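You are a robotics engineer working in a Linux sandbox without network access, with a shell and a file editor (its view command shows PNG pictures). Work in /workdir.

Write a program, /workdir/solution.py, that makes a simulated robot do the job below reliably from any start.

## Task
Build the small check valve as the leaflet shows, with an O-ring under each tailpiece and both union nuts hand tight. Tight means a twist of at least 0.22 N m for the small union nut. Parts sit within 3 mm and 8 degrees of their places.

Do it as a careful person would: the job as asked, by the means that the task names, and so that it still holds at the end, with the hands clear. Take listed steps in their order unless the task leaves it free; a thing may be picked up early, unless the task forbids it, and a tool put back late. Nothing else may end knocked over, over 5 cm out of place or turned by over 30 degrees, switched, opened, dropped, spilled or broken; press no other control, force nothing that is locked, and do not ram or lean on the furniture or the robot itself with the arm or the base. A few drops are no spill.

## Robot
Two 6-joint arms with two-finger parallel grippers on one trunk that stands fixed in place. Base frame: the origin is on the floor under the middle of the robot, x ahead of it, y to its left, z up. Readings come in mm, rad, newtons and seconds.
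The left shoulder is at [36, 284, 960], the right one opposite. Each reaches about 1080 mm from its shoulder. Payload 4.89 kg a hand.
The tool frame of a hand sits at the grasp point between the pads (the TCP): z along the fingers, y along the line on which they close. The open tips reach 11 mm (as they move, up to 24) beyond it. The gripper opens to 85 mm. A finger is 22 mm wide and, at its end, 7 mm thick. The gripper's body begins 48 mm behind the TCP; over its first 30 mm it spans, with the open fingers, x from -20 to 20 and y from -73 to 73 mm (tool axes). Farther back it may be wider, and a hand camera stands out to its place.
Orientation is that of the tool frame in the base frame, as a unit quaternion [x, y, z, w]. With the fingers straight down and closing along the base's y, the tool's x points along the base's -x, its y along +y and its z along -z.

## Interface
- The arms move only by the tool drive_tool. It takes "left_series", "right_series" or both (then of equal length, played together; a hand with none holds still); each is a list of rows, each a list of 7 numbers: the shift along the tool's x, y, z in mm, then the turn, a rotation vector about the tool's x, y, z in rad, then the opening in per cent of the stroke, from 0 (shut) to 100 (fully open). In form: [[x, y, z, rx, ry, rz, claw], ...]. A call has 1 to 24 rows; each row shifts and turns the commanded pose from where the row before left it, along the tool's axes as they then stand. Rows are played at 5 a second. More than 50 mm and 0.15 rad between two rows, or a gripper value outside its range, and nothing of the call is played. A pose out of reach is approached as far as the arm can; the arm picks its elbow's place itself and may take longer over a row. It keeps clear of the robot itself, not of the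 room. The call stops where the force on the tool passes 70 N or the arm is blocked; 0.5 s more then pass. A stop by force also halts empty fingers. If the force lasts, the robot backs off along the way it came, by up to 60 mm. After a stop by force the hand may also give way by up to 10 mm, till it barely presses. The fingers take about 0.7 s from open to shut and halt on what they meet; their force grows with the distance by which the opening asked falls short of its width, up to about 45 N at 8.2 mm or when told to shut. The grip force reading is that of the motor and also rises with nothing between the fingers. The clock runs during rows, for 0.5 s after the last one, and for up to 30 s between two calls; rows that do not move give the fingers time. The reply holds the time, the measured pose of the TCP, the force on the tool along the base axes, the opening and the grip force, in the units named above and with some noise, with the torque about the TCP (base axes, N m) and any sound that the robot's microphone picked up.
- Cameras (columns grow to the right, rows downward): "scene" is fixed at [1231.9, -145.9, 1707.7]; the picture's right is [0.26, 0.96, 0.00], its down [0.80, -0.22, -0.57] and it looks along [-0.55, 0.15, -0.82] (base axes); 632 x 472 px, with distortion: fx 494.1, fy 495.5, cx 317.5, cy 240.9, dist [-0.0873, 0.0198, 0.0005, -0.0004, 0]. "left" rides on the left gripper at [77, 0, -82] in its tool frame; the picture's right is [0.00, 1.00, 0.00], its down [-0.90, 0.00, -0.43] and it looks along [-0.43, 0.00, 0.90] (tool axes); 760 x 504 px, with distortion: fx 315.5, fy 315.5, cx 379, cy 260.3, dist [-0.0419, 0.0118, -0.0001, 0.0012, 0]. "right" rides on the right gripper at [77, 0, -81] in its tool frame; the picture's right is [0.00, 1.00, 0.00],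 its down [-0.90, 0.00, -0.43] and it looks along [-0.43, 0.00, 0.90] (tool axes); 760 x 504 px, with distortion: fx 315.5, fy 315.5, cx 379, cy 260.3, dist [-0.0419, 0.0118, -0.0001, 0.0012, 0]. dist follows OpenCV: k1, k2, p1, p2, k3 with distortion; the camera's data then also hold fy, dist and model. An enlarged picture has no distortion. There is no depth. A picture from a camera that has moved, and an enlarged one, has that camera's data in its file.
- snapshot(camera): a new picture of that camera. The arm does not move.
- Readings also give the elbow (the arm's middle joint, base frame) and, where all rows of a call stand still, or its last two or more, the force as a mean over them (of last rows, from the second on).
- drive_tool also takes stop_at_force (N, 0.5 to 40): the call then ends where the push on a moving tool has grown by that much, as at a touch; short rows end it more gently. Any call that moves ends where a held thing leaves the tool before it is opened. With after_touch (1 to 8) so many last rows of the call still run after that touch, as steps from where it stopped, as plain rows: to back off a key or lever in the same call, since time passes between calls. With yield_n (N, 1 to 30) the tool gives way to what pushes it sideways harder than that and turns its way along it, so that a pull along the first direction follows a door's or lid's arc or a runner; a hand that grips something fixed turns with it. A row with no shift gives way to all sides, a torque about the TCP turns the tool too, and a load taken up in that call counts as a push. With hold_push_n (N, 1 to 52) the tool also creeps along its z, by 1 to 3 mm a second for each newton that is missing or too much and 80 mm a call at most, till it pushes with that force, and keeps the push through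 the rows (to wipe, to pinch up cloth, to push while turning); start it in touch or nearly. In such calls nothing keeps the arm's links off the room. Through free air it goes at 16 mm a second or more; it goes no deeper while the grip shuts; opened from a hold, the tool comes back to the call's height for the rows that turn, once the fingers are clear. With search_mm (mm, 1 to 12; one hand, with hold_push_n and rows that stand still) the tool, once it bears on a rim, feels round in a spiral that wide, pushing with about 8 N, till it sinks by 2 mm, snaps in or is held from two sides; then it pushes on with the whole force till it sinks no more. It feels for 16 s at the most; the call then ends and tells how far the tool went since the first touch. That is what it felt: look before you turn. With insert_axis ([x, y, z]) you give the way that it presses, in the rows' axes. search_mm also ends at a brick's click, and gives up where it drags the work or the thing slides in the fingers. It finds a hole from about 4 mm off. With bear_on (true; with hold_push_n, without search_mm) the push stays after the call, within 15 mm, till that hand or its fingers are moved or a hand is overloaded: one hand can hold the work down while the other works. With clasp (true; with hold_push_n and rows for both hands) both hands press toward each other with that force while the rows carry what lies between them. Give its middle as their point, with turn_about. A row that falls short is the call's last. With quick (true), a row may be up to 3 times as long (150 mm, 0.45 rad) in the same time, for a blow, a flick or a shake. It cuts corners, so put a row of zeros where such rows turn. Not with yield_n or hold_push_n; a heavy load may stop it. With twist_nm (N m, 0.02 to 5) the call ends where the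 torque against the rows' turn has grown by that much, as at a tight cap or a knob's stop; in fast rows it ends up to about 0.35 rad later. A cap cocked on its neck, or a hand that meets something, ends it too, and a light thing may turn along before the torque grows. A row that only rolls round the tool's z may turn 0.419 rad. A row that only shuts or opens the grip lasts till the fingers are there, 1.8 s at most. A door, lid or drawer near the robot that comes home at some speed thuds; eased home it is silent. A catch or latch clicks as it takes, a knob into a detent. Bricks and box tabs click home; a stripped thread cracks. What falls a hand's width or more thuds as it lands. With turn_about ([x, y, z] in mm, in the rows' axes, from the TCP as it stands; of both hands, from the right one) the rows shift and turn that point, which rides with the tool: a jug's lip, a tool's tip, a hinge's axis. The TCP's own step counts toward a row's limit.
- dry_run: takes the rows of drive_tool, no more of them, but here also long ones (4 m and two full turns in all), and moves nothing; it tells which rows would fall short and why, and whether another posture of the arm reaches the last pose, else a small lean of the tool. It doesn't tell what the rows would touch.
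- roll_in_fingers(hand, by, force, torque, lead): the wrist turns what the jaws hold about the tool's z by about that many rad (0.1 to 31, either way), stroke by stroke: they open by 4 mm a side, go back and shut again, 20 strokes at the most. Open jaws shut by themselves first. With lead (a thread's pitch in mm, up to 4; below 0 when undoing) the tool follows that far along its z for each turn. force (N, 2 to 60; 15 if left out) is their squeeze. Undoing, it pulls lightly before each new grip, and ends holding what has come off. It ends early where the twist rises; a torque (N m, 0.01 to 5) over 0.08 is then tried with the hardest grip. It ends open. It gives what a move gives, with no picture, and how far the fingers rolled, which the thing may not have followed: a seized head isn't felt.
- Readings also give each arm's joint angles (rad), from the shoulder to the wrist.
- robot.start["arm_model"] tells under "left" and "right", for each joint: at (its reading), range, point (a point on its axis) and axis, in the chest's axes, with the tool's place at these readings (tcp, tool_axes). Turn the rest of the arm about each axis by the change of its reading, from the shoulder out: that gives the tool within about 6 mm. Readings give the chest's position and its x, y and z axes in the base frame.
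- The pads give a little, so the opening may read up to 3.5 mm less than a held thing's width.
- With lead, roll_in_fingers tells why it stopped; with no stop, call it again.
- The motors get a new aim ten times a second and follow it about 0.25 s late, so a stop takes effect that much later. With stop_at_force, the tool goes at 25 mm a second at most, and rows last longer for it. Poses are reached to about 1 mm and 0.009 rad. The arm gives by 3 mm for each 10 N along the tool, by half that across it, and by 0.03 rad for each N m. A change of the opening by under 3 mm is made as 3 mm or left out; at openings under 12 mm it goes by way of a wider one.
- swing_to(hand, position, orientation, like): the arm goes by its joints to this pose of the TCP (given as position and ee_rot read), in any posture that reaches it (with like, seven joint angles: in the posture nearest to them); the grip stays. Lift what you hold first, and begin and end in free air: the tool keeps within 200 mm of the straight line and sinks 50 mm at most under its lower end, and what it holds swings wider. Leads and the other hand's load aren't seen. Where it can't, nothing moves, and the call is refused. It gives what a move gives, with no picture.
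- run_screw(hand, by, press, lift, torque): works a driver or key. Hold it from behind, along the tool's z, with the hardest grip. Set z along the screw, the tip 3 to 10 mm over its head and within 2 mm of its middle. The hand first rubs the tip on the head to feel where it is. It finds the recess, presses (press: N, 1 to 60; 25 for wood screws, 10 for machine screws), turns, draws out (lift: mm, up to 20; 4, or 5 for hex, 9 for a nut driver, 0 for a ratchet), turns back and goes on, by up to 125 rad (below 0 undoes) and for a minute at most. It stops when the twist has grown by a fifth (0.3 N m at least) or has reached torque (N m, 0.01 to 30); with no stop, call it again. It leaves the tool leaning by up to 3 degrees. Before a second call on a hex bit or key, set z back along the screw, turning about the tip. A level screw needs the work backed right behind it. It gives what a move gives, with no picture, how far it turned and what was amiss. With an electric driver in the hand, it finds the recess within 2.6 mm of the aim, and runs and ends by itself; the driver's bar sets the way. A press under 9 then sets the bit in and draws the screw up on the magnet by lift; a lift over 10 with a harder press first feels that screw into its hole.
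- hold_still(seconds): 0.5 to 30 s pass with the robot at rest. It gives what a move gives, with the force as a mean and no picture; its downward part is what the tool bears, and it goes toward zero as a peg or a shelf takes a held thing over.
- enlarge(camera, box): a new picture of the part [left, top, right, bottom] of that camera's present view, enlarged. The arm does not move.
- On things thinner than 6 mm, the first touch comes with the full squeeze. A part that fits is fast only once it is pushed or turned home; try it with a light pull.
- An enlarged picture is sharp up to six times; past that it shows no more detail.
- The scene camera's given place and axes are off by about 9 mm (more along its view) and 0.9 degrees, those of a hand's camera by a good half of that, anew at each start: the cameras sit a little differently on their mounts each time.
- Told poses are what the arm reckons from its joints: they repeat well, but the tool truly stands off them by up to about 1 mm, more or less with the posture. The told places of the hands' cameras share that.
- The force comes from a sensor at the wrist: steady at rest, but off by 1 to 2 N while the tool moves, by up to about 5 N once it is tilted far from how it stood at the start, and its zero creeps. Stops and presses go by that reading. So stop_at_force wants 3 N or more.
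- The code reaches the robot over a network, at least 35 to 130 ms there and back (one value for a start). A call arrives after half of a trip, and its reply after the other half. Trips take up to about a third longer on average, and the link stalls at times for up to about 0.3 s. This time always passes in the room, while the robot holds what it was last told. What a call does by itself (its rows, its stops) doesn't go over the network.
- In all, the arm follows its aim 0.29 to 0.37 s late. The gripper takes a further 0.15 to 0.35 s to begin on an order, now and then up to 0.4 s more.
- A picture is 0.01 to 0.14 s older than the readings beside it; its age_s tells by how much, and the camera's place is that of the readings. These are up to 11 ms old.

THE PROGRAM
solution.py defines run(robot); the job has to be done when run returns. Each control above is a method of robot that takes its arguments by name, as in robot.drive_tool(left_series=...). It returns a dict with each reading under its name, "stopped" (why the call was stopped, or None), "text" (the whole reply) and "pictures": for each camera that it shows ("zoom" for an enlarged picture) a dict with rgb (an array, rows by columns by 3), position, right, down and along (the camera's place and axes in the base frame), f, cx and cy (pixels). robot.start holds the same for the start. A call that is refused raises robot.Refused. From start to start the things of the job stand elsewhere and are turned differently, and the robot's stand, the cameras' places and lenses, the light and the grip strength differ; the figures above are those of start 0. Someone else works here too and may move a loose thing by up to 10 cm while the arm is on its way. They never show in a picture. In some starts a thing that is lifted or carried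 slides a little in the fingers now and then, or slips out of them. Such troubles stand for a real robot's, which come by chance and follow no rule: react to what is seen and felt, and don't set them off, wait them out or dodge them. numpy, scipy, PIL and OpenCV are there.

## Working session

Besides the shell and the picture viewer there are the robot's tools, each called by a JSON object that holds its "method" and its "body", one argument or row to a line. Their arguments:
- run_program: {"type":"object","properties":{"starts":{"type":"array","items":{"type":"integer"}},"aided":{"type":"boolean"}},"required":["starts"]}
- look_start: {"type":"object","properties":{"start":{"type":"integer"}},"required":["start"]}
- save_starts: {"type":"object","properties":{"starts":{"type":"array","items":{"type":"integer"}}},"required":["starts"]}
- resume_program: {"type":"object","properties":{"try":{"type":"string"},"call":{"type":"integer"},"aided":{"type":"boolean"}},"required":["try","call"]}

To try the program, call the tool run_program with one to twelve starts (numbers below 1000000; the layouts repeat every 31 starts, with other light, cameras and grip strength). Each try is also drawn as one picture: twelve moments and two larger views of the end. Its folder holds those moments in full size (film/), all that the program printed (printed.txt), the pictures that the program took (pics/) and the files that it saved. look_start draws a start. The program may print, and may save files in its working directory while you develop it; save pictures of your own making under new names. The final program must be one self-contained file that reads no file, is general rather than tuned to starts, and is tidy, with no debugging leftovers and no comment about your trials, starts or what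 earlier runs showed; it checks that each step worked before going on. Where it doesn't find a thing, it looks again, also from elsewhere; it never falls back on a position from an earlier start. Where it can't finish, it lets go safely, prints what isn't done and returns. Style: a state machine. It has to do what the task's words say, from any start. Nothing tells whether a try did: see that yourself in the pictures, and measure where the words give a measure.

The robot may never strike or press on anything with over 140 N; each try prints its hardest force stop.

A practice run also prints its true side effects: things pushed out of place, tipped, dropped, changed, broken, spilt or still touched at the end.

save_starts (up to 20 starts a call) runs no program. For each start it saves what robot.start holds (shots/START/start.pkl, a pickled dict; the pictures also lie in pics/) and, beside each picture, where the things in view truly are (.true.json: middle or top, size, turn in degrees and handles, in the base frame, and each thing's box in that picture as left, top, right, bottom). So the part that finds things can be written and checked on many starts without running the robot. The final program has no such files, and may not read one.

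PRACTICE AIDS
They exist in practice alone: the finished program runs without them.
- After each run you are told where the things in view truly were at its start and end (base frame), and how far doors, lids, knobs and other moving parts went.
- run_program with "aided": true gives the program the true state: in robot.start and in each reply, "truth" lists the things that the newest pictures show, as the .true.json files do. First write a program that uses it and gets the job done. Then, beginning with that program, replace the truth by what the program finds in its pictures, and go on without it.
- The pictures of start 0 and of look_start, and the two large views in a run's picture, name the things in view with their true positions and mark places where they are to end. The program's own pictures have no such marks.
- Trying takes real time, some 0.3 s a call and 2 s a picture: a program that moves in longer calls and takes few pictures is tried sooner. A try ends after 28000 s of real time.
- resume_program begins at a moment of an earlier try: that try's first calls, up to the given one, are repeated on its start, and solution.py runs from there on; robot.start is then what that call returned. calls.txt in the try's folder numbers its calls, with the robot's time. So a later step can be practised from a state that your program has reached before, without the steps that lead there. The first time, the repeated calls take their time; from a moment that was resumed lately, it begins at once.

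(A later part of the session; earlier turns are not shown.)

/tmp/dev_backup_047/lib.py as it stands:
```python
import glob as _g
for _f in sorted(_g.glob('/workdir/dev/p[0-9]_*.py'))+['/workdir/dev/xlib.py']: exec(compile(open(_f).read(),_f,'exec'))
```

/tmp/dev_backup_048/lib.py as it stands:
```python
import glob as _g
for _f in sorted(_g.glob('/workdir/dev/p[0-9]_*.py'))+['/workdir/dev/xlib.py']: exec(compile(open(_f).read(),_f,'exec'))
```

```bash
cd /workdir; cat dev/p3_arm.py dev/p4_bench.py
```

```text
# ---------------------------------------------------------------- one arm

class Setback(Exception):
    """A step did not work out; the job goes on with a fresh look."""


class NoView(Setback):
    """The camera has no place from which to see something."""


class Arm:
    """Motion, grip and camera of one hand. Both arms share one dict of readings."""
    REACH = 845             # from its base, with the tool pointing down

    def __init__(self, robot, side, readings, model):
        self.robot, self.side, self.readings = robot, side, readings
        self.chain = Chain(model, Pose(vec(*readings["chest position"]), np.array(readings["chest axes"]).T))
        self.outward = np.sign(self.chain.base[1])
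        self.home = vec(0.45 * self.outward * self.chain.axes[0, 2], -0.05, 1.4, 1.6, np.pi / 2, 0)
        self.mount = CAMERA_MOUNT
        self.lens = readings["pictures"][side]
        self.white = np.percentile(self.lens["rgb"].reshape(-1, 3), 85, axis=0)
        self.opening = min(self.width, STROKE)
        self.aim = self.pose
        self.held = None
        self.heard = ""

    def _read(self, name):
        return np.array(self.readings[f"{self.side}_{name}"], float)

    @property
    def pose(self):
        return Pose(self._read("position"), Rotation.from_quat(self._read("ee_rot")).as_matrix())

    @property
    def q(self):
        return self._read("joint angles")[Chain.JOINTS]

    @property
    def parked(self):
        return abs(self.q - self.home).max() < 0.1

    @property
    def yaw(self):
        return bearing(-self.pose.R[:, 0])

    @property
    def width(self):
        return float(self._read("width"))

    @property
    def spread(self):
        return max(self.opening, self.width)

    @property
    def force(self):
        return self._read("force")

    @property
    def moment(self):
        return self._read("moment")

    def play(self, steps, **options):
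        """Plays (shift, turn) steps in the tool's axes. Gives why the robot stopped, or None."""
        rows = [[*map(float, step), float(np.clip(100 * self.opening / STROKE, 0, 100))] for step in steps]
        for begin in range(0, len(rows), 24):
            reply = self.robot.drive_tool(**{f"{self.side}_series": rows[begin:begin + 24]}, **options)
            self.readings.update(reply)
            self.heard += reply.get("heard") or ""
            if reply["stopped"]:
                self.aim = self.pose
                return reply["stopped"]
        return None

    def follow(self, poses, speed=150.0, spin=0.6, **options):
        """Goes through the poses at the given mm/s and rad/s."""
        steps, last = [], self.aim
        for pose in poses:
            count = int(max(norm(pose.p - last.p) / speed, norm(rotvec(last.R.T @ pose.R)) / spin) * 5) + 1
            for a, b in itertools.pairwise(last.toward(pose, k / count) for k in range(count + 1)):
                steps.append(np.r_[a.local(b.p), rotvec(a.R.T @ b.R)])
            last = pose
        self.aim = last
        stopped = self.play(steps, **options)
        self.aim = self.aim.toward(self.pose, 1.0 if norm(self.aim.p - self.pose.p) > 1.5 else 0.25)
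        return stopped

    def move(self, *poses, speed=150.0, exact=False):
        """A move through free air; an exact one is corrected till the reading agrees."""
        stopped = self.follow(poses, speed)
        if stopped and "left the tool" in stopped and not self.held:
            stopped = self.follow(poses[-1:], speed)
        for _ in range(4):
            if stopped or norm(self.pose.p - poses[-1].p) < (0.7 if exact else 4):
                break
            stopped = "it bears on something" if norm(self.force) > 18 else self.follow(poses[-1:], speed)
        if stopped or norm(self.pose.p - poses[-1].p) > 8:
            raise Setback(f"the {self.side} arm was stopped: {stopped}")

    def feel(self, pose, speed, force):
        """Goes toward the pose till it touches something. Tells whether it did."""
        stopped = self.follow([pose], speed, stop_at_force=force)
        self.aim = self.pose
        return bool(stopped)

    def push(self, force, rows):
        self.play(np.zeros((rows, 6)), hold_push_n=force)

    def ease(self, force):
        """Ends a push of this force; the arm's aim then still lies deeper than its tool."""
        self.play([(0, 0, -0.2 * force, 0, 0, 0)] * 2)
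        self.aim = self.pose

    def roll(self, angle, step=0.4, lead=0.0, pause=0, **options):
        """Turns the tool about its own axis, going on by lead for each full turn. Gives why it stopped, or None."""
        count, advance = int(abs(angle) / step) + 1, lead * angle / (2 * np.pi)
        self.aim = self.aim * Pose(UP * advance, rot(UP * angle))
        return self.play([(0, 0, advance / count, 0, 0, angle / count)] * count + [np.zeros(6)] * pause, **options)

    def wrist_room(self, way, limit=2.8):
        """The roll, that way round (1 or -1), that takes the wrist to its limit."""
        tool, _, axes = self.chain.forward(self.q)
        return way * limit - np.sign(axes[5] @ tool.z) * self.q[5]

    def swing(self, route):
        """Goes through these sets of joint angles."""
        self.move(*(self.chain.forward(q)[0] for q in joint_steps(route, 0.1)[1:]), speed=100 if self.held else 240)

    def rest(self, rows=2):
        self.play(np.zeros((rows, 6)))

    def grip(self, opening):
        self.opening = float(np.clip(opening, 0, STROKE))
        self.rest(1)

    def look(self, point=None, radius=None):
        """A picture of all that the camera sees, or an enlarged one of the surroundings of a point."""
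        if point is None:
            picture = self.robot.snapshot(camera=self.side)["pictures"][self.side]
        else:
            whole = View(self.lens, self.pose, self.mount, self.width, self.white)
            half = vec(whole.extent[0] / whole.extent[1], 1) * np.clip(1.1 * radius * whole.scale(point), 42, 245)
            low = np.clip(whole.project(point) - half, 0, whole.extent - 2 * half)
            picture = self.robot.enlarge(camera=self.side, box=[*map(float, low), *map(float, low + 2 * half)])
            picture = picture["pictures"]["zoom"]
        axes = Rotation.from_matrix(np.column_stack([picture[k] for k in ("right", "down", "along")])).as_matrix()
        return View(picture, Pose(self.pose.p, axes @ CAMERA_AXES.T), self.mount, self.width, self.white)

    def aiming(self, point, azimuth, slant, distance, bias=0.0):
        """The tool's pose for a look at the point, slanting down toward azimuth; bias moves it up in the picture."""
        sight, axis = (heading(azimuth) * np.sin(angle) - UP * np.cos(angle) for angle in (slant, slant + bias))
        return Pose(point - distance * sight, axes_from(axis, heading(azimuth + np.pi / 2))) * self.mount.inverse()

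    def placing(self, foot, yaw, pitch=0.0):
        """The tool's pose that brings the held part's foot there, upright or pitched about the fingers' line."""
        part = self.held.pose
        return Pose(foot, rot(UP * yaw) @ rot(Y * pitch)) * Pose(part.p, axes_from(part.z, np.cross(Y, part.z))).inverse()

    def facing(self, point):
        return bearing(point - self.chain.base)

    def distance(self, point):
        return norm((point - self.chain.base)[:2])

    def reaches(self, point):
        """Whether the arm can work straight down on this point."""
        return self.distance(point) < self.REACH

    def spheres(self, q):
        """The tool's pose, and spheres (x, y, z, radius) round the arm from the elbow to the flange."""
        tool, points, _ = self.chain.forward(q)
        centres = np.r_[np.linspace(points[2], points[3], 7), [points[4], tool.at((0, 0, -242)), points[5]]]
        return tool, np.c_[centres, [66, 50, 50, 50, 50, 50, 62, 62, 62, 48]]


def joint_steps(route, step):
    legs = [np.linspace(a, b, int(abs(b - a).max() / step) + 2)[1:] for a, b in itertools.pairwise(route)]
    return np.concatenate([route[:1], *legs])


def tool_down(point, yaw):
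    """The tool pointing down; at yaw 0 the camera is on the robot's side and the fingers close along y."""
    return Pose(np.asarray(point, float), axes_from(-UP, -heading(yaw)))


# ---------------------------------------------------------------- the bench, and ways through the air above it

BOARD_HALF, MAT_HALF = vec(280, 95), vec(60, 75)
BOARD_THICKNESS, MAT_THICKNESS, STAND_HEIGHT = 10.0, 1.4, 9.0
RING_STANDS, SEAL_STAND, BALL_REST = vec((-235, -40, 0), (-235, 45, 0)), vec(95, -50, 0), vec(-95, -50, 0)
SAMPLE = on_axis((-150, 234, 21), heading(-24 * DEG))       # the ready-built valve that lies by the leaflet
HAND_SPHERES = np.array([(0, -40, -10, 30), (0, 40, -10, 30), (0, -40, -65, 42), (0, 40, -65, 42),
                         (78, 0, -97, 34), (0, 0, -110, 58)], float)
BOX_CORNERS = np.array(list(itertools.product((0, 1), repeat=3)))


def hand_corners(width):
    return hand_boxes(width)[:, BOX_CORNERS, (0, 1, 2)].reshape(-1, 3)


def box_gap(boxes, points):
    """Each point's distance from the nearest box; negative inside."""
    beyond = np.maximum(boxes[:, 0] - points[:, None], points[:, None] - boxes[:, 1])
    return (norm(np.maximum(beyond, 0)) + np.minimum(beyond.max(-1), 0)).min(1)


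def hand_gap(tool, width, spheres):
    """How far the hand stays from these spheres, up to 40 mm."""
    local = tool.local(spheres[:, :3])
    near = (abs(local - (22, 0, -62)) - spheres[:, 3:] < (117, 118, 128)).all(1)
    return (box_gap(hand_boxes(width), local[near]) - spheres[near, 3]).min(initial=40)


def sphere_gap(these, those):
    return (cdist(these[:, :3], those[:, :3]) - these[:, 3:] - those[:, 3]).min(initial=40)


def dots(points):
    return np.c_[points, np.zeros(len(points))]


def hidden(point, eye, others):
    """Whether any of the other points stands between the eye and the point."""
    along = (others - point) @ unit(eye - point)
    return np.any((along > 25) & (norm(others - point) ** 2 - along ** 2 < 15 ** 2))


class Bench:
    """What is known of the work place: the board, the parts on and beside it, and the rest of the clutter."""
    LEAFLET_SIDE = np.array([[(-430, 310, -50), (900, 900, 100)], [(-430, 380, -50), (70, 900, 190)],
                             [(-430, 445, -50), (70, 900, 280)], [(330, 310, -50), (900, 900, 280)]], float)
    STAND = np.array([22 * heading(turn) + STAND_HEIGHT * UP for turn in np.arange(16) * np.pi / 8])
    CROSS = np.array([(x, y, STAND_HEIGHT + 3 * (abs(y) > 20)) for x in range(-8, 9, 2) for y in range(-24, 25, 2)
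                      if min(abs(x), abs(y)) <= 4])
    SAMPLE_HULL = SAMPLE.at([(31 if abs(z) < 78 else 21) * heading(turn) + z * UP
                             for z in range(-95, 96, 10) for turn in np.arange(16) * np.pi / 8])

    def __init__(self, board, arms):
        self.board, self.arms = board, arms
        self.things, self.holds = [], []
        unknown = np.mgrid[-330:400:25, -150:300:25, 115:116].reshape(3, -1).T
        self.clutter = self.board.at(unknown[norm((unknown - RING_STANDS.mean(0))[:, :2]) > 110])

    def floor(self, points, margin=0.0):
        """Height of the mat, the board or the table under the points."""
        across = abs(self.board.local(points)[..., :2]) - margin
        on_mat, on_board = (across < MAT_HALF).all(-1), (across < BOARD_HALF).all(-1)
        return self.board.p[2] + MAT_THICKNESS * on_mat - BOARD_THICKNESS * ~on_board

    def level(self, points, radius):
        """Whether a foot of this radius stands flat on the board or the mat at each of the points."""
        fixtures = np.vstack([RING_STANDS, SEAL_STAND, BALL_REST])
        free = norm((self.board.local(points)[..., None, :] - fixtures)[..., :2]) > radius + vec(26, 26, 26, 14)
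        inner, outer = self.floor(points, -radius), self.floor(points, radius)
        return free.all(-1) & (inner == outer) & (inner >= self.board.p[2])

    def headroom(self, points):
        return (points[:, 2] - self.floor(points, 2)).min()

    def hand_headroom(self, tool, width):
        return self.headroom(tool.at(hand_corners(width)))

    def points(self, without=()):
        stands = self.board.at(np.vstack([RING_STANDS, SEAL_STAND])[:, None] + self.STAND).reshape(-1, 3)
        fixed = [self.clutter, self.board.at(self.SAMPLE_HULL)]
        fixed += [] if any(thing.kind.flat for thing in without) else [stands, self.board.at(BALL_REST + 0.4 * self.STAND)]
        return np.concatenate(fixed + [thing.points for thing in self.things if thing not in without])

    def ledges(self):
        """Points of the raised faces on which an O-ring can lie: its cross-shaped stand and the valve's mouth."""
        face = [r * heading(turn) for r in (11, 15, 19) for turn in np.arange(32) * np.pi / 16]
        mouths = [thing.mouth.at(face) for thing in self.things if isinstance(thing, Valve)]
        return np.concatenate([*self.board.at(RING_STANDS[:, None] + self.CROSS), *mouths])

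    def add(self, thing):
        """Takes note of a part's new place; what the survey saw there was that part."""
        self.things = [thing] + [each for each in self.things if each is not thing]
        gaps = cdist(self.clutter, np.vstack([thing.points, thing.middle])).min(1)
        neighbours = KDTree(self.clutter[gaps > 13]).query_ball_point(self.clutter, 15, return_length=True)
        self.clutter = self.clutter[gaps > np.where(neighbours > 6, 13, 30)]

    def tried(self, tool):
        """How often a hold like this one has been taken; to take it again means that it did not work."""
        return sum(norm(tool.p - each.p) < 12 and np.trace(tool.R.T @ each.R) > 2.5 for each in self.holds)

    def other(self, arm):
        return next(each for each in self.arms if each is not arm)

    def obstacles(self, arm, without=()):
        """All that this arm has to keep clear of, as spheres."""
        other = self.other(arm)
        tool, links = other.spheres(other.q)
        load = tool.at(other.held.points) if other.held else np.zeros((0, 3))
        hand = np.c_[tool.at(HAND_SPHERES[:, :3]), HAND_SPHERES[:, 3]]
        return np.concatenate([dots(self.points(without)), links, hand, dots(load)])

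    def arm_gap(self, arm, q, obstacles):
        """How far the arm's links stay from everything, and its hand from the leaflet's side of the table."""
        tool, links = arm.spheres(q)
        whole = np.r_[links, np.c_[tool.at(HAND_SPHERES[:, :3]), HAND_SPHERES[:, 3]]]
        return min(sphere_gap(links, obstacles), self.headroom(links[:, :3] - links[:, 3:] * UP),
                   (box_gap(self.LEAFLET_SIDE, self.board.local(whole[:, :3])) - whole[:, 3]).min())

    def room(self, arm, q, obstacles):
        """How far the arm, its hand and its load stay from everything at these joint angles, up to 40 mm."""
        tool = arm.chain.forward(q)[0]
        gaps = [hand_gap(tool, arm.spread, obstacles), self.hand_headroom(tool, arm.spread), self.arm_gap(arm, q, obstacles)]
        if arm.held:
            load = tool.at(arm.held.points[::3])
            near = norm(obstacles[:, :3] - load.mean(0)) - obstacles[:, 3] < 130
            gaps += [self.headroom(load), sphere_gap(dots(load), obstacles[near])]
        return min(gaps)

    def access(self, arm, tool, width, back, obstacles):
        """How much room the hand has at this pose and on its way there from that far back; none if out of reach."""
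        q = arm.chain.reach(tool)
        ends = tool.shifted(-back * tool.z), tool.shifted(40 * UP)
        if q is None or abs(q[5]) > 2.8 or any(arm.chain.solve(end, q) is None for end in ends):
            return 0.0
        on_the_way = (hand_gap(tool.shifted(-share * back * tool.z), width, obstacles) for share in (0, 0.5, 1))
        return min(self.arm_gap(arm, q, obstacles) - 1, *on_the_way)

    def clearing_lift(self, arm, q):
        """The turn of the shoulder that lifts hand and load above the tallest part, wherever that may stand."""
        tool = arm.chain.forward(q)[0]
        lowest = tool.p[2] - max(fingertip(arm.spread), arm.held.sag if arm.held else 0)
        tallest = max((thing.points[:, 2].max() for thing in self.things), default=0)
        return max(0, tallest + 10 - lowest) / norm((tool.p - arm.chain.base)[:2])

    def travel(self, arm, pose, q=None):
        """Swings the arm to the pose, lifting it from the shoulder as far as the way needs."""
        start, goal = arm.q, arm.chain.reach(pose) if q is None else q
        if goal is None:
            raise Setback(f"the {arm.side} arm cannot reach {pose.p.round()}")
        obstacles = self.obstacles(arm)
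        wanted = min(20, self.room(arm, start, obstacles) - 2, self.room(arm, goal, obstacles) - 2)
        far = norm((pose.p - arm.pose.p)[:2]) > 90
        best, least_lifts = (-np.inf, None), far * vec(*(self.clearing_lift(arm, end) for end in (start, goal)))
        for lifts in least_lifts + sorted(itertools.product((0, 0.05, 0.1, 0.2, 0.35), repeat=2), key=sum):
            route = [start] + [end - (0, lift, 0, 0, 0, 0) for end, lift in zip((start, goal), lifts) if lift] + [goal]
            least = wanted
            for step in joint_steps(route, 0.04):
                least = min(least, self.room(arm, step, obstacles))
                if least <= best[0]:
                    break
            best = max(best, (least, route), key=first)
            if best[0] >= wanted:
                break
        if best[0] < min(wanted, 3):
            raise Setback(f"the {arm.side} arm has no free way to {pose.p.round()}")
        arm.swing(best[1])

    def visit(self, arm, pose, obstacles):
        """Comes to rest at the pose if it is in reach and has room. Tells whether it has."""
        q = arm.chain.reach(pose)
        if q is None or self.room(arm, q, obstacles) <= 14:
            return False
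        self.travel(arm, pose, q)
        arm.rest(1)
        return True

    def viewpoint(self, arm, point, azimuths, slant, distance, bias=0.0, target=None):
        """Moves the camera to a free place that sees the point, as near as may be to the first wish.

        Gives the azimuth taken.
        """
        obstacles = self.obstacles(arm)
        choices = itertools.product(enumerate(azimuths), (0, -12, 12, 25, 37), (1, 1.3))
        for (_, azimuth), more, farther in sorted(choices, key=lambda c: c[0][0] + abs(c[1]) / 2 + 20 * c[2]):
            pose = arm.aiming(point, azimuth, slant + more * DEG, distance * farther, bias)
            if not (target and hidden(point, (pose * arm.mount).p, self.points([target]))) and self.visit(arm, pose, obstacles):
                return azimuth
        raise NoView(f"the {arm.side} camera has no place from which to see {point.round()}")

    def park(self, arm):
        """Takes the arm up and out to its own side."""
        if not arm.parked:
            self.travel(arm, arm.chain.forward(arm.home)[0], arm.home)

    def make_way_for(self, arm):
        self.park(self.other(arm))


def round_about(azimuth, step=20 * DEG, count=9):
    """Azimuths in the order of their distance from the given one."""
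    return [azimuth + step * k for k in sorted(range(1 - count, count + 1), key=abs)]


def find_board(views):
    """The plywood board's top face, known by its colour round the dark mat. The robot stands at its -x or -y side."""
    grid = np.dstack(np.meshgrid(np.arange(0, 1400, 5.0), np.arange(-700, 700, 5.0)))
    around = np.dstack(np.meshgrid(*2 * [np.arange(-68, 69)])) * 5.0
    stencils, found = {}, []
    for yaw in np.arange(-112, 68, 3) * DEG:
        local = abs(around @ rot(UP * yaw)[:2, :2])
        board, mat, border = ((local < half).all(-1) for half in (BOARD_HALF, MAT_HALF, BOARD_HALF + 30))
        stencils[yaw] = ((2.0 * (board & ~mat) - border) / border.sum()).astype(np.float32)
    for height in range(730, 820, 10):
        points = np.dstack([grid, np.full(grid.shape[:2], height)])
        wood = np.zeros(grid.shape[:2], np.float32)
        for view in views:
            red, green, blue = np.moveaxis(view.colours(view.project(points)), -1, 0)
            warm = np.clip(((np.minimum(red, 1.3 * green) - blue) / (red + blue + 20) - 0.15) * 12, -1, 1)
            wood += warm * view.shows(points) / len(views)
        for yaw, stencil in stencils.items():
            _, merit, _, (column, row) = cv2.minMaxLoc(cv2.matchTemplate(wood, stencil, cv2.TM_CCORR))
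            found.append((merit, Pose(points[row + 68, column + 68], rot(UP * yaw))))
    return max(found, key=first)
```

```bash
cd /workdir; cat dev/p2_vision.py; cat dev/xlib.py dev/data.py dev/lg.sh
```

```text
# ---------------------------------------------------------------- shapes of the parts and the hand

class Shape:
    """A turned part. Each outline lists (radius, height[, fillet]) anticlockwise, from the part's foot.

    A tint is a measure of colour that is higher in the part than in whatever lies beside it.
    Of a clear part only the silhouette counts as an edge.
    """

    def __init__(self, colour, *outlines, tint=None, clear=False, sphere=False):
        self.colour, self.tint, self.clear, self.sphere, self._sketches = colour, tint, clear, sphere, {}
        self.outlines, polygons = outlines, [self._rounded(outline) for outline in outlines]
        sides = [np.roll(polygon, -1, 0) - polygon for polygon in polygons]
        normals = [unit(side[:, ::-1] * (1, -1)) for side in sides]
        self.corners, self.sides, self.after = (np.concatenate(each) for each in (polygons, sides, normals))
        self.before = np.concatenate([np.roll(normal, 1, 0) for normal in normals])
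        self.radius, self.base, self.height = self.corners[:, 0].max(), self.corners[:, 1].min(), np.ptp(self.corners[:, 1])
        self.middle = (self.base + self.height / 2) * UP
        self.flip = Pose(2 * self.middle, np.diag([1.0, -1.0, -1.0]))
        self.size = np.hypot(2 * self.radius, self.height)
        solid = np.zeros((int(self.height * 10) + 20, int(self.radius * 10) + 10), np.uint8)
        for polygon in polygons:
            cv2.fillPoly(solid, [np.round((polygon + (0, 1 - self.base)) * 160).astype(np.int32)], 1, shift=4)
        self.solid = cv2.erode(solid, np.ones((5, 5))) > 0
        levels = np.linspace(0.2, self.height - 0.2, int(self.height / 5) + 2)
        radii = [np.nonzero(solid[int(10 * z + 10)])[0].max(initial=0) / 10 for z in levels]
        self.hull = np.array([r * heading(turn) + (self.base + z) * UP for r, z in zip(radii, levels)
                              for turn in np.linspace(0, 2 * np.pi, int(self.radius * 1.3), endpoint=False)])

    @staticmethod
    def _rounded(outline):
        points = []
        for i, (r, z, *fillet) in enumerate(outline):
            corner = vec(r, z)
            back, on = (unit(vec(*outline[j % len(outline)][:2]) - corner) for j in (i - 1, i + 1))
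            arc = np.linspace(0, np.pi / 2, 7)
            points += ([corner + 0.999 * fillet[0] * (back * (1 - np.sin(t)) + on * (1 - np.cos(t))) for t in arc]
                       if fillet else [corner])
        return np.array(points)

    def edges(self, eye, count=48):
        """Points, directions and outward normals of the creases and outlines that the eye sees (part's frame)."""
        turn = (np.arange(count) + 0.5) * 2 * np.pi / count
        outward = eye[0] * np.cos(turn) + eye[1] * np.sin(turn) - self.corners[:, :1]
        upward = eye[2] - self.corners[:, 1:]
        a, b = (n[:, :1] * outward + n[:, 1:] * upward for n in (self.before, self.after))
        sharp = ((self.before * self.after).sum(1) < 0.75)[:, None]
        i, j = np.nonzero(((a * b < 0) | (sharp & (a > 0) & (b > 0))) & (self.corners[:, :1] > 0.1))
        places, turns, ways = [self.corners[i]], [turn[j]], [np.c_[-np.sin(turn[j]), np.cos(turn[j]), 0 * j]]
        outs = [self.before[i] + self.after[i]]
        for k in np.nonzero((norm(self.sides) > 3.2) & (abs(self.after[:, 0]) > 0.9))[0]:
            (r, z), side = self.corners[k], self.sides[k]
            cosine = (r - self.after[k, 1] / self.after[k, 0] * (eye[2] - z)) / max(norm(eye[:2]), 1e-6)
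            if abs(cosine) < 1:
                n = int(norm(side) / 2)
                for g in bearing(eye) + np.arccos(cosine) * vec(1, -1):
                    places.append(self.corners[k] + (np.arange(n)[:, None] + 0.5) / n * side)
                    turns.append(np.full(n, g))
                    outs.append(np.tile(self.after[k], (n, 1)))
                    ways.append(np.tile(unit(side[0] * heading(g) + side[1] * UP), (n, 1)))
        places, turns, ways, outs = (np.concatenate(each) for each in (places, turns, ways, outs))
        points, outs = (np.c_[v[:, 0] * np.cos(turns), v[:, 0] * np.sin(turns), v[:, 1]] for v in (places, outs))
        steps = np.arange(-self.size if self.clear else 0.6, self.size, 0.8)
        sight = points[:, None] + unit(eye - points)[:, None] * steps[:, None]
        row = np.clip(((sight[..., 2] - self.base) * 10 + 10.5).astype(int), 0, len(self.solid) - 1)
        column = np.minimum((np.hypot(sight[..., 0], sight[..., 1]) * 10 + 0.5).astype(int), self.solid.shape[1] - 1)
        seen = ~self.solid[row, column].any(1)
        return points[seen], ways[seen], outs[seen]

    def sketch(self, eye):
        """The edges as a far eye in about that direction sees them; quick."""
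        eye = eye - self.middle
        slant = round(angle_between(eye, UP) / 0.1)
        if slant not in self._sketches:
            far = self.middle + 380 * vec(np.sin(0.1 * slant), 0, np.cos(0.1 * slant))
            edges = np.array(self.edges(far, 36))
            self._sketches[slant] = edges[:, np.linspace(0, edges.shape[1] - 1, min(80, edges.shape[1])).astype(int)]
        return self._sketches[slant] @ rot(UP * bearing(eye)).T


def band(inner, outer, low, high, fillet=None):
    extra = (fillet,) if fillet else ()
    return [(r, z, *extra) for r, z in ((inner, low), (outer, low), (outer, high), (inner, high))]


def darkness(rgb):
    return rgb @ np.float32([-0.58, -0.58, -0.58])


def redness(rgb):
    return rgb @ np.float32([0.8, -0.6, -0.3])


def warmth(rgb):
    return rgb @ np.float32([0.7, 0, -0.7])


def purpleness(rgb):
    return np.minimum(rgb @ np.float32([200, -500, 300]) / (rgb[..., 1] + 25), 70)


CAMERA_AXES = axes_from(vec(-0.43, 0, 0.903), vec(0, 1, 0))
CAMERA_MOUNT = Pose(vec(76.6, 0, -82), CAMERA_AXES)
STROKE = 85.0


def fingertip(width):
    """How far the fingertips reach beyond the TCP at this opening."""
    return np.sqrt(57.1 ** 2 - (width / 2 - 5.5) ** 2) - 33.0


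def hand_boxes(width):
    """Lowest and highest corners of boxes round the pads, their backs and links, the palm and the camera."""
    y, z = width / 2, fingertip(width)
    one = np.array([[(-11, y, z - 38), (11, y + 7.5, z)],
                    [(-8, y + 7, z - 40), (8, y + 13.5, z - 6)],
                    [(-19, y, z - 70), (19, y + 35, z - 38)]])
    other = one.copy()
    other[:, :, 1] = -one[:, ::-1, 1]
    return np.r_[one, other, [[(-20, -73, -100), (20, 73, -48)], [(-38, -38, -150), (38, 38, -94)],
                              [(30, -20, -125), (99, 20, -80)], [(-55, -18, -120), (-30, 18, -83)]]]


# ---------------------------------------------------------------- pictures

WHITE_LEVEL = 170


def has_colour(image, colour):
    """Where a white-balanced image shows this colour."""
    r, g, b = np.moveaxis(image / WHITE_LEVEL, -1, 0)
    tests = {"purple": lambda: (b - g > 0.1 * g + 0.02) & (r > 0.93 * g),
             "orange": lambda: (r > 1.6 * g) & (g > 1.15 * b),
             "white": lambda: (g > 0.42) & (abs(r - b) < 0.28 * g),
             "grey": lambda: (g < 0.62) & (abs(r - b) < 0.13),
             "black": lambda: g < 0.5,
             "white or purple": lambda: tests["white"]() | tests["purple"]()}
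    return tests[colour]()


class View:
    """A hand camera's picture, with the pose and the opening of that hand."""

    def __init__(self, picture, tool, mount, width, white):
        self.rgb, self.tool, self.width = picture["rgb"], tool, width
        self.camera = tool * mount
        self.focal = vec(picture["f"], picture.get("fy", picture["f"]))
        self.centre = vec(picture["cx"], picture["cy"])
        self.dist = np.array(picture.get("dist", np.zeros(5)), float)
        self.image = cv2.GaussianBlur((self.rgb * (WHITE_LEVEL / white)).astype(np.float32), (0, 0), 0.9)
        self.extent = vec(*self.rgb.shape[1::-1])
        self._orientation = {}

    def project(self, points, camera=None):
        q = (camera or self.camera).local(points)
        x, y = q[..., 0] / q[..., 2], q[..., 1] / q[..., 2]
        k1, k2, p1, p2, k3 = self.dist
        r = x * x + y * y
        gain = 1 + r * (k1 + r * (k2 + r * k3))
        bent = [x * gain + 2 * p1 * x * y + p2 * (r + 2 * x * x), y * gain + p1 * (r + 2 * y * y) + 2 * p2 * x * y]
        return np.stack(bent, -1) * self.focal + self.centre

    def scale(self, point):
        """Pixels per mm at that point."""
        return self.focal[0] / self.camera.local(point)[2]

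    def shows(self, points):
        """Which points lie in the picture and not behind a finger."""
        pixels = self.project(points)
        inside = np.all((pixels > 2) & (pixels < self.extent - 3), -1) & (self.camera.local(points)[..., 2] > 20)
        eye, ends = self.tool.local(self.camera.p), self.tool.local(points)
        for box in hand_boxes(self.width)[:7] + vec(-0.4, 0.4)[:, None]:
            shares = np.sort((box - eye) / (ends - eye + 1e-9)[..., None, :], -2)
            enter, leave = shares[..., 0, :].max(-1), shares[..., 1, :].min(-1)
            inside &= (enter > leave) | (enter > 1)
        return inside

    def colours(self, pixels):
        flat = np.clip(pixels, -9e3, 9e3).reshape(-1, pixels.shape[-2], 2).astype(np.float32)
        found = cv2.remap(self.image, flat[..., 0], flat[..., 1], cv2.INTER_CUBIC, borderMode=cv2.BORDER_REPLICATE)
        return found.reshape(pixels.shape[:-1] + (3,))

    def outline(self, shape, pose, count=48):
        """The part's edges in this picture: points in the part's frame, their pixels and their normals."""
        edges = shape.edges(pose.local(self.camera.p), count)
        shown = self.shows(pose.at(edges[0]))
        points, ways, outs = (each[shown] for each in edges)
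        pixels = self.project(pose.at(points))
        along, outward = (self.project(pose.at(points + 0.05 * each)) - pixels for each in (ways, outs))
        normals = unit(along)[:, ::-1] * (-1, 1)
        return points, pixels, normals * np.where((normals * outward).sum(1) < 0, -1, 1)[:, None]

    def nearest_edges(self, pixels, normals, reach, tint):
        """Offset and strength of the best edge along each normal."""
        steps = np.arange(-np.ceil(reach) - 1, np.ceil(reach) + 1.01, 0.5)
        line = pixels[:, None] + steps[:, None] * normals[:, None]
        along = (normals[:, ::-1] * (-1, 1))[:, None]
        profile = sum(self.colours(line + k * along) for k in (-3, -1.5, 0, 1.5, 3)) / 5
        change = 2 * np.gradient(tint(profile) if tint else profile, axis=1)
        slope = np.maximum(-change, 0) if tint else norm(change)
        peak = (slope[:, 1:-1] >= slope[:, :-2]) & (slope[:, 1:-1] >= slope[:, 2:])
        merit = peak * np.sqrt(slope[:, 1:-1]) * np.exp(-(steps[1:-1] / reach) ** 2)
        best = 1 + merit.argmax(1)
        a, b, c = (slope[np.arange(len(pixels)), best + k] for k in (-1, 0, 1))
        return steps[best] + 0.25 * np.clip((a - c) / np.minimum(a - 2 * b + c, -1e-6), -1, 1), b * peak.any(1)

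    def orientation(self, shrink, tint):
        """Edge directions in the shrunk picture, as long as the edge is clear; doubled angles without a tint."""
        if (shrink, tint) not in self._orientation:
            small = cv2.resize(self.image, None, fx=1 / shrink, fy=1 / shrink, interpolation=cv2.INTER_AREA)
            gx, gy = (cv2.Sobel(tint(small) if tint else small, -1, *order) / 8 for order in ((1, 0), (0, 1)))
            if tint:
                ways = -np.dstack([gx, gy])
            else:
                ways = np.dstack([(gx * gx - gy * gy).sum(2), 2 * (gx * gy).sum(2)])
            ways /= norm(ways)[..., None] + (6 if tint else 12)
            self._orientation[shrink, tint] = cv2.GaussianBlur(ways, (0, 0), 0.7)
        return self._orientation[shrink, tint]

    def creases(self):
        """Doubled edge angles, weighted by how far each edge stands out from its surroundings."""
        gx, gy = (cv2.Sobel(self.image, -1, *order) / 8 for order in ((1, 0), (0, 1)))
        doubled = np.dstack([(gx * gx - gy * gy).sum(2), 2 * (gx * gy).sum(2)])
        strength = np.sqrt(norm(doubled))
        return (unit(doubled) * (strength / (cv2.GaussianBlur(strength, (0, 0), 3) + 1))[..., None]).astype(np.float32)


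def slide(shape, view, pose, radius, grain=0.5):
    """Moves the pose across the line of sight to where the picture's edges agree best. Gives (merit, pose)."""
    middle = pose.at(shape.middle)
    points, pixels, normals = view.outline(shape, pose, 36)
    if len(points) < 20:
        return 0.0, pose
    shrink = max(1, round(view.scale(middle) * grain))
    reach = int(radius * view.scale(middle) / shrink) + 1
    field_ = view.orientation(shrink, shape.tint)
    cells = np.round((pixels + 0.5) / shrink - 0.5).astype(int)
    low, high = cells.min(0), cells.max(0)
    stencil = np.zeros((*(high - low + 1)[::-1], 2), np.float32)
    doubled = np.c_[normals[:, 0] ** 2 - normals[:, 1] ** 2, 2 * normals[:, 0] * normals[:, 1]]
    np.add.at(stencil, tuple((cells - low).T[::-1]), (normals if shape.tint else doubled) / len(points))
    window = cv2.warpAffine(field_, np.float32([[1, 0, reach - low[0]], [0, 1, reach - low[1]]]),
                            tuple(int(n) for n in high - low + 1 + 2 * reach), flags=cv2.INTER_NEAREST)
    _, merit, _, spot = cv2.minMaxLoc(cv2.matchTemplate(window, stencil, cv2.TM_CCORR))
    return merit, pose.shifted(view.camera.R[:, :2] @ (vec(*spot) - reach) * shrink / view.scale(middle))


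def nudged(pose, shape, x):
    """The pose shifted by x[:3] and tipped about the part's middle, so far that 20 mm away it moves by x[3:]."""
    tip = np.eye(3) if shape.sphere else rot(pose.R[:, :2] @ x[3:] / 20)
    return pose.turned(tip, pose.at(shape.middle)).shifted(x[:3])


def fit(shape, views, pose, reaches=(2, 1.2, 0.7, 0.4, 0.3), firmness=(0.03, 0.03)):
    """Draws the part's edges onto those of the pictures. Gives (share of edges found, pose)."""
    share = 0.0
    for reach in reaches:
        slopes, misses, weights = [], [], []
        for view in views:
            points, pixels, normals = view.outline(shape, pose)
            if len(points) < 10:
                continue
            scale = view.scale(pose.at(shape.middle))
            offsets, strengths = view.nearest_edges(pixels, normals, max(2, reach * scale), shape.tint)
            moved = [view.project(nudged(pose, shape, 0.01 * x).at(points)) for x in np.eye(5)]
            slopes.append(((np.array(moved) - pixels) * normals).sum(2).T * 100 / scale)
            misses.append(offsets / scale)
            weights.append(np.clip((strengths - 1) / 4, 0, 1))
        if not slopes:
            return 0.0, pose
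        slopes, misses, weights = (np.concatenate(each) for each in (slopes, misses, weights))
        x, spread = np.zeros(5), reach
        for _ in range(8):
            trust = weights / (1 + ((misses - slopes @ x) / spread) ** 2)
            stiffness = slopes.T @ (trust[:, None] * slopes) + np.diag(np.repeat(firmness, (3, 2)))
            x, spread = np.linalg.solve(stiffness, slopes.T @ (trust * misses)), max(0.25 * reach, 0.6 * spread)
        pose = nudged(pose, shape, x)
        share = np.mean(np.minimum(2 * weights, 1) * (abs(misses - slopes @ x) < 0.25))
    return share, pose


def locate(shape, view, pose, radius, depths=(0,), **options):
    """Looks for the part within radius of the pose, also that much nearer or farther, and fits it."""
    sight = unit(pose.at(shape.middle) - view.camera.p)
    starts = sorted((slide(shape, view, pose.shifted(depth * sight), radius) for depth in depths), key=first)
    return max((fit(shape, [view], start, **options) for _, start in starts[-2:]), key=first)


def triangulate(eyes, points, slack=0.02):
    """The point nearest to all sight lines; along each line its own guess counts a little."""
    holds = [np.eye(3) - (1 - slack) * np.outer(*[unit(point - eye)] * 2) for eye, point in zip(eyes, points)]
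    return np.linalg.solve(sum(holds), sum(hold @ point for hold, point in zip(holds, points)))


def measure(shape, views, guess, radius):
    """The part's pose from pictures of different sides, within radius of a guess: (share of edges found, pose)."""
    found = [locate(shape, view, guess, radius, reaches=(3, 2))[1] for view in views]
    middle = triangulate([view.camera.p for view in views], [pose.at(shape.middle) for pose in found])
    return fit(shape, views, guess.shifted(middle - guess.at(shape.middle)), reaches=(4, 3, 2, 1.2, 0.7, 0.4, 0.3))


def find_circles(views, circles, frame, span):
    """Shifts the frame in its plane, by up to span, onto these (radius, height) circles. Gives (merit, frame).

    Clear plastic is full of mirrored edges; only its true creases are whole circles in every picture.
    """
    turn = np.arange(72) * np.pi / 36
    ring = np.c_[np.cos(turn), np.sin(turn), 0 * turn]
    points = np.concatenate([r * ring + z * UP for r, z in circles])
    ways = np.tile(np.cross(UP, ring), (len(circles), 1))
    fields, step = [view.creases() for view in views], 0.2
    for _ in range(3):
        offsets = np.array(list(itertools.product(np.arange(-span, span + step / 2, step), repeat=2)))
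        merit = np.zeros(len(offsets))
        for view, creases in zip(views, fields):
            shown = view.shows(frame.at(points))
            if shown.sum() < 20:
                continue
            pixels = view.project(frame.at(points[shown]))
            slopes = np.array([view.project(frame.at(points[shown] + each)) - pixels for each in (X, Y)], np.float32)
            along = unit(view.project(frame.at((points + 0.05 * ways)[shown])) - pixels)
            doubled = np.c_[along[:, 1] ** 2 - along[:, 0] ** 2, -2 * along[:, 0] * along[:, 1]].astype(np.float32)
            for part in np.array_split(np.arange(len(offsets)), len(offsets) // 5000 + 1):
                spots = (pixels + np.tensordot(offsets[part], slopes, 1)).astype(np.float32)
                found = cv2.remap(creases, spots[..., 0], spots[..., 1], cv2.INTER_LINEAR)
                merit[part] += np.tensordot(found, doubled, 2) / len(pixels) / len(views)
        frame = frame.shifted(frame.R[:, :2] @ offsets[merit.argmax()])
        span, step = 2 * step, step / 2
    return merit.max(), frame


# ======== development hooks (not part of the final program)
import pickle, time, os, sys, io
from PIL import Image
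np.set_printoptions(precision=2, suppress=True, linewidth=170)
NAMES={'clear valve body':'body','grey ball cage':'cage','orange check ball':'ball','thick seat seal':'seat seal','white seat carrier':'carrier','thin o-ring':'O-ring','small tailpiece':'tailpiece','small union nut':'union nut'}
KINDS={k:v for k,v in globals().items() if isinstance(v,Kind)}
SHAPES={id(v.shape):k for k,v in KINDS.items()}
_G=globals()
_A=assembly; FIG={}
def kname(o): return next(k for k,v in KINDS.items() if v is o)
def assembly(body,caps):
    o=_A(body,caps); SHAPES[id(o.shape)]='FIG'; FIG[id(o.shape)]=(kname(body),[(kname(k),float(h),w) for k,h,w in caps]); return o
class _P(pickle.Pickler):
    def persistent_id(s,o):
        if isinstance(o,Kind): return ('g',next(k for k,v in KINDS.items() if v is o))
        if isinstance(o,Shape) and id(o) in FIG: return ('f',FIG[id(o)])
        if isinstance(o,Shape): return ('s',SHAPES[id(o)])
        if isinstance(o,State): return ('e',o.name)
        if isinstance(o,type) and _G.get(o.__name__) is o and o.__module__==Pose.__module__: return ('g',o.__name__)
        if isinstance(o,Count): return ('r',0)
        if isinstance(o,Missing): return ('m',(s.persistent_id(o.kind)[1],o.place.tolist()))
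class _U(pickle.Unpickler):
    robot=None
    def persistent_load(s,p):
        if p[0]=='f': return assembly(_G[p[1][0]],tuple((_G[k],h,w) for k,h,w in p[1][1])).shape
        if p[0]=='m':
            m=Missing.__new__(Missing); m.kind,m.place=_G[p[1][0]],vec(*p[1][1]); return m
        return {'g':lambda n:_G[n],'s':lambda n:_G[n].shape,'e':lambda n:State[n],'r':lambda n:s.robot}[p[0]](p[1])
def store(path,o):
    with open(path,'wb') as f: _P(f).dump(o)
def fetch(path,robot=None):
    u=_U(open(path,'rb')); u.robot=robot; return u.load()
def overlay(view,*pairs):
    im=(255*(view.rgb/255.)**.75).astype('uint8')
    for shape,pose in pairs:
        for u in view.outline(shape,pose,60)[1]: cv2.circle(im,tuple(int(x) for x in np.round(u*16)),20,(0,255,0),-1,cv2.LINE_AA,4)
    return im
def tile(ims,cols,w,path='/tmp/a.png'):
    h=int(w*ims[0].shape[0]/ims[0].shape[1]); out=np.zeros((h*((len(ims)+cols-1)//cols),w*cols,3),'uint8')
    for i,m in enumerate(ims): out[i//cols*h:(i//cols+1)*h,i%cols*w:(i%cols+1)*w]=cv2.resize(m,(w,h),interpolation=cv2.INTER_AREA)
    Image.fromarray(out).save(path)
def view(run,n):
    d=fetch('%s/w%03d.pkl'%(run,n)); d['picture']['rgb']=np.array(Image.open(io.BytesIO(d['picture']['rgb'])))
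    v=View(**d); v.n=n; return v
def tilt(p): return np.degrees(p.z[:2]).round(1) if p.z[2]>.8 else p.z.round(2)
class Count:
    def __init__(s,r,n=0): s.r=r; s.n=n; s.start=r.start; s.Refused=r.Refused; s.t=0; s.truth=[]; s.views=0
    def __getattr__(s,k):
        f=getattr(s.r,k)
        def g(**kw):
            s.n+=1; r=f(**kw); s.t=r.get('t',s.t); s.truth=r.get('truth',s.truth)
            if (r.get('stopped') and 'changed by as much' not in r['stopped']) or r.get('heard'): log('   !!',(r.get('stopped') or '')[:70],r.get('heard') or '')
            return r
        return g
ROBOT=[None]
def log(*a):
    with open('log.txt','a') as f: print(ROBOT[0].n,'%.0fs'%ROBOT[0].t,*a,file=f)
def true_of(shape,pose):
    if id(shape) in FIG: shape=INLET_UP.shape
    name=KINDS[SHAPES[id(shape)]].name; c=pose.at(shape.middle)
    T=[(norm(vec(*t['centre'])-c),t) for t in ROBOT[0].truth if NAMES.get(t['name'])==name]
    if not T: return ''
    t=min(T,key=first)[1]; return 'true-est %s t%d'%((vec(*t['centre'])-c).round(1),t['tilt'])
def hook():
    V=View.__init__
    def init(s,picture,tool,mount,width,white):
        V(s,picture,tool,mount,width,white); s.args=dict(picture=picture,tool=tool,mount=mount,width=width,white=white)
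    View.__init__=init
    L=Arm.look
    def look(s,*a):
        v=L(s,*a); ROBOT[0].views+=1; v.n=ROBOT[0].views; b=io.BytesIO(); Image.fromarray(v.rgb).save(b,'PNG',compress_level=1)
        store('w%03d.pkl'%v.n,dict(v.args,picture=dict({k:x for k,x in v.args['picture'].items() if k in('f','fy','cx','cy','dist')},rgb=b.getvalue()))); return v
    Arm.look=look
    def record(name,views,args,out):
        with open('rec.pkl','ab') as f: _P(f).dump(dict(name=name,by=sys._getframe(2).f_code.co_name if '<' not in sys._getframe(2).f_code.co_name else sys._getframe(3).f_code.co_name,views=[v.n for v in views],args=args,out=out,truth=[t for t in ROBOT[0].truth if t['name'] in NAMES]))
    M,Lo,F,PG=measure,locate,find_circles,plan_grasp
    def measure_(shape,views,guess,radius):
        o=M(shape,views,guess,radius); record('measure',views,(shape,guess,radius),o)
        log('  measure',SHAPES[id(shape)],[v.n for v in views],'%.2f'%o[0],o[1].p.round(1),'d',(o[1].at(shape.middle)-guess.at(shape.middle)).round(1),tilt(o[1]),true_of(shape,o[1])); return o
    def locate_(shape,v,pose,radius,*a,**k):
        o=Lo(shape,v,pose,radius,*a,**k); by=sys._getframe(1).f_code.co_name
        by='shed' if by=='<genexpr>' and sys._getframe(2).f_code.co_name=='shed_ring' else by
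        if by in('pick','sight','shed'):
            record('locate',[v],(shape,pose,radius),o); h=v.tool.inverse()*o[1]
            log('  '+by,SHAPES[id(shape)],v.n,'%.2f'%o[0],'d(tool)',((o[1].at(shape.middle)-pose.at(shape.middle))@v.tool.R).round(1),np.degrees(h.z[:2]).round(1),'w',v.width,true_of(shape,o[1]))
        return o
    def circles_(views,circles,frame,span):
        o=F(views,circles,frame,span); record('circles',views,(circles,frame,span),o)
        log('  circles',circles[0][0],[v.n for v in views],'%.2f'%o[0],o[1].p.round(1),'d',(o[1].p-frame.p).round(1)[:2]); return o
    def plan_(bench,arm,thing):
        t=time.time(); o=PG(bench,arm,thing)
        if sys._getframe(1).f_code.co_name=='pick' and o[2]: log('  grasp',arm.side,'cost %.0f lean %.0f tilt %.0f'%(o[0],o[1]/DEG,angle_between(o[2].z,-UP)/DEG),'%.1fs'%(time.time()-t))
        return o
    _G.update(measure=measure_,locate=locate_,find_circles=circles_,plan_grasp=plan_)
    Fe=Arm.feel
    def feel(s,pose,*a):
        o=Fe(s,pose,*a); log('  feel',sys._getframe(1).f_code.co_name,o,'short',(s.pose.p-pose.p).round(1),'at',s.pose.p.round(1),'w',s.width); return o
    Arm.feel=feel
    R=Arm.roll
    def roll(s,*a,**k):
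        o=R(s,*a,**k)
        if sys._getframe(1).f_code.co_name=='turn_nut':
            j=sys._getframe(1).f_locals['self']; log('  twist',s.moment,j.holder.moment,'q6 %.2f'%s.q[5],s._read('force'),s.width,[(t['name'][-4:],t['yaw']) for t in ROBOT[0].truth if t['name'] in('clear valve body','small union nut') and t['centre'][2]>900])
        return o
    Arm.roll=roll
    Fo,Gr=Arm.follow,Arm.grip
    def ringlog(s,what):
        f=sys._getframe(2); by=[f.f_code.co_name,f.f_back.f_code.co_name]
        B=[t for t in ROBOT[0].truth if t['name']=='clear valve body']; T=[t for t in ROBOT[0].truth if t['name']=='thin o-ring']
        if B and T and ('shed_ring' in by or 'centre' in by):
            b=vec(*B[0]['centre'])+52*UP; t=min(T,key=lambda t:norm(vec(*t['centre'])-b)); R=axes_from(-UP,s.pose.R[:,0])
            log('  ring',what,((vec(*t['centre'])-b)@R).round(1),'t',t['tilt'],'tip',((s.pose.at(fingertip(s.width)*UP)-b)@R).round(1),'F',s.force[2],'bt',B[0]['tilt'])
    def follow(s,*a,**k): o=Fo(s,*a,**k); ringlog(s,'moved'); return o
    def grip(s,*a): Gr(s,*a); ringlog(s,'grip')
    Arm.follow,Arm.grip=follow,grip
    I=Job.identify
    def identify(s,survey):
        o=I(s,survey)
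        log('  survey',' | '.join('%s %s t%d'%(t.kind.name[-5:],t.middle.round().astype(int),t.tilt/DEG) for t in o)); return o
    Job.identify=identify
RESUME=None
def run(robot):
    hook(); ROBOT[0]=r=Count(robot); import builtins
    _G['print']=lambda *a,**k:(builtins.print(*a,**k),'file' in k or log('PRINT',*a))
    if RESUME and robot.start['t']>1:
        job,state,r.n,r.views=min((fetch(p,r) for p in RESUME),key=lambda j:abs(j[0].worker.readings['t']-robot.start['t'])); job.worker.readings.update(robot.start); job.__dict__.setdefault('nudges',0)
    else: job,state=Job(r),State.CALIBRATE
    while state is not State.DONE:
        store('job%04d.pkl'%r.n,(job,state,r.n,r.views)); log('==',state.name,job.todo[0].name if job.todo else '')
        try: state=job.step(state)
        except Exception:
            import traceback; log(traceback.format_exc()); print(traceback.format_exc()[-600:]); return
        if state is State.RECOVER: log('SETBACK')
    log('end',len(job.todo))
exec(open('/workdir/dev/show.py').read().split("if __name__")[0])
def old_survey(r):
    W=[np.percentile(np.array(Image.open(sorted(glob.glob(r+'/pics/*%s.png'%h))[0]).convert('RGB')).reshape(-1,3),85,axis=0) for h in('right','left')]; vs=[]
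    for i,f in enumerate(sorted(glob.glob(r+'/v*survey.pkl'))):
        d=pickle.load(open(f,'rb')); tool=Pose(*d['tool']); vs.append(View(dict(rgb=d['rgb'],f=d['focal'][0],fy=d['focal'][1],cx=d['centre'][0],cy=d['centre'][1],dist=d['dist']),tool,tool.inverse()*Pose(*d['camera']),d['width'],W[i//3]))
    T=pickle.load(open(r+'/truth.pkl','rb')); b=Pose(*T['board']); b.p[2]=770
    return vs,b,T['truth']
OLD=sorted(glob.glob('/workdir/runs/03[01]_start*'))
def jobs(run):
    for f in sorted(glob.glob(run+'/job*.pkl')): yield fetch(f)
def new_surveys(run):
    for job,state,n,nv in jobs(run):
        if state is State.SURVEY and os.path.exists('%s/w%03d.pkl'%(run,nv+6)): yield job,[view(run,nv+k) for k in range(1,7)]
#!/bin/bash
# lg.sh RUN [from [to]]: repeated fits of the same pictures are cut down to the best one
awk -v a=${2:-0} -v b=${3:-99999} '$1+0>=a && $1+0<=b' /workdir/runs/${1/_/_start}/log.txt | sed 's/  */ /g; s/true-est/T/; s/\[ /[/g; s/ \]/]/g' | python3 -c "
import sys,re
last=None;best=None
for l in sys.stdin:
    m=re.match(r'\d+ \d+s (measure \S+ \[[^\]]*\]|(?:sight|shed|pick|hold|measure_hold|face_nut|check_hold) \S+ \d+) (\d\.\d+)',l)
    key=m and m.group(1)
    if best and key!=last: print(best[1],end=''); best=None
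    if m:
        if not best or float(m.group(2))>best[0]: best=(float(m.group(2)),l)
    else: print(l,end='')
    last=key
if best: print(best[1],end='')
" | cut -c1-${W:-150}
```

```bash
cd /workdir; grep -n "==\|PRINT" runs/049_start193/log.txt | sed 's/  */ /g' | cut -c1-110 | awk 'NR>16' | head -70
```

```text
70:234 379s == PRESS carrier
74:243 396s == FETCH O-ring
80:258 416s == INSERT O-ring
93:278 443s == CHECK O-ring
95:284 450s == PRESS O-ring
99:293 467s == FETCH tailpiece
107:308 492s == INSERT tailpiece
111:320 512s == CHECK tailpiece
113:326 520s == FETCH union nut
120:342 544s == INSERT union nut
125:357 570s == CHECK union nut
137:363 578s PRINT check: the union nut is not in its place
139:363 578s == RECOVER union nut
140:366 587s == SURVEY union nut
142:390 628s == STAND union nut
143:390 628s == CHECK union nut
155:396 650s == FETCH union nut
162:413 681s == INSERT union nut
167:428 707s == CHECK union nut
169:434 715s == SCREW union nut
175:481 790s == TIGHTEN union nut
177:483 794s PRINT tighten: the left arm was stopped: stopped in row 4 (left hand): the held thing left the to
179:483 794s == RECOVER union nut
180:487 804s == SURVEY union nut
182:508 837s == STAND union nut
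183:508 837s == CHECK union nut
185:514 856s == SCREW union nut
187:522 873s == TIGHTEN union nut
200:551 928s PRINT nut tight at 0.40 N m
201:551 928s == TURN_OVER O-ring
205:570 979s == STAND O-ring
207:577 990s == FETCH O-ring
213:594 1015s == INSERT O-ring
215:600 1026s PRINT insert: no body is at [651. 42. 851.]
217:600 1026s == RECOVER O-ring
220:610 1046s == SURVEY O-ring
222:634 1088s == STAND O-ring
224:641 1112s == FETCH O-ring
229:657 1142s PRINT fetch: the fingers have not caught the O-ring
231:657 1142s == RECOVER O-ring
232:660 1151s == SURVEY O-ring
234:681 1184s == STAND O-ring
236:688 1209s == FETCH O-ring
243:704 1231s PRINT fetch: the fingers have not caught the O-ring
245:704 1231s == RECOVER O-ring
246:707 1240s == SURVEY O-ring
248:729 1277s == STAND O-ring
250:736 1306s == FETCH O-ring
256:754 1331s == INSERT O-ring
258:755 1335s PRINT insert: the right arm was stopped: stopped in row 15 (right hand): the held thing left the
260:755 1335s == RECOVER O-ring
261:759 1346s == SURVEY O-ring
263:783 1388s == STAND O-ring
265:790 1412s == FETCH O-ring
271:808 1443s == INSERT O-ring
273:809 1444s PRINT insert: the right arm was stopped: stopped in row 1 (right hand): the held thing left the 
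275:809 1444s == RECOVER O-ring
276:812 1452s == SURVEY O-ring
278:833 1485s == STAND O-ring
280:840 1515s == FETCH O-ring
286:858 1545s == INSERT O-ring
288:864 1555s PRINT insert: no body is at [651. 42. 851.]
290:864 1555s == RECOVER O-ring
293:874 1578s == SURVEY O-ring
295:896 1615s == STAND O-ring
297:903 1645s PRINT stand: no body is at [546. 252. 839.]
298:903 1645s == FINISH O-ring
299:903 1645s PRINT not done: O-ring, tailpiece, union nut
```

```bash
cd /workdir; cat dev/show.py | head -50; cat dev/e32.py
```

```text
# show.py RUN cols width n n n ...: views with the fitted outlines
exec(open('/workdir/dev/lib.py').read())
import glob
def records(run):
    f=open(run+'/rec.pkl','rb'); out=[]
    while f.peek(1): out.append(_U(f).load())
    return out
if __name__=='__main__':
    ims=[]; cols,w=int(sys.argv[1]),int(sys.argv[2])
    for a in sys.argv[3:]:
        if '_' in a: run=glob.glob('/workdir/runs/'+a.replace('_','_start'))[0]; R=records(run); continue
        plain=a.endswith('p'); n=int(a.strip('p')); v=view(run,n)
        pairs=[(r['args'][0],r['out'][1]) for r in R if n in r['views'] and r['name']!='circles']
        im=overlay(v,*([] if plain else pairs[:1] if len(pairs)>2 else pairs)); cv2.putText(im,a,(8,30),0,1,(255,0,0),2); ims.append(im)
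    tile(ims,cols,w)
import glob,re,sys
for run in sorted(sum((glob.glob('/workdir/runs/%s_start*'%a) for a in sys.argv[1:]),[])):
    try: L=[re.sub(' +',' ',l).strip().replace('[ ','[').replace(' ]',']') for l in open(run+'/log.txt')]
    except: continue
    out=[]
    for i,l in enumerate(L):
        if '== INSERT union nut' in l:
            for k,m in enumerate(L[i+1:],i+1):
                if '== ' in m: break
                if 'feel insert' in m:
                    z=re.search(r'short \[\S+ \S+ (\S+)\]',m).group(1)
                    nxt=next((n for n in L[k+1:] if 'measure' in n or 'PRINT' in n),'')
                    r=re.search(r'measure NUT \[[^\]]*\] (\S+) \[[^\]]*\] d \[\S+ \S+ (\S+)\] \[([^\]]*)\].* t(\d+)$',nxt)
                    out.append('%s->%s'%(z,'%s,t%s'%(r.group(2),r.group(4)) if r else 'retry'))
    if out: print(run[-11:].replace('_start',':'),*out,end=' | ')
```

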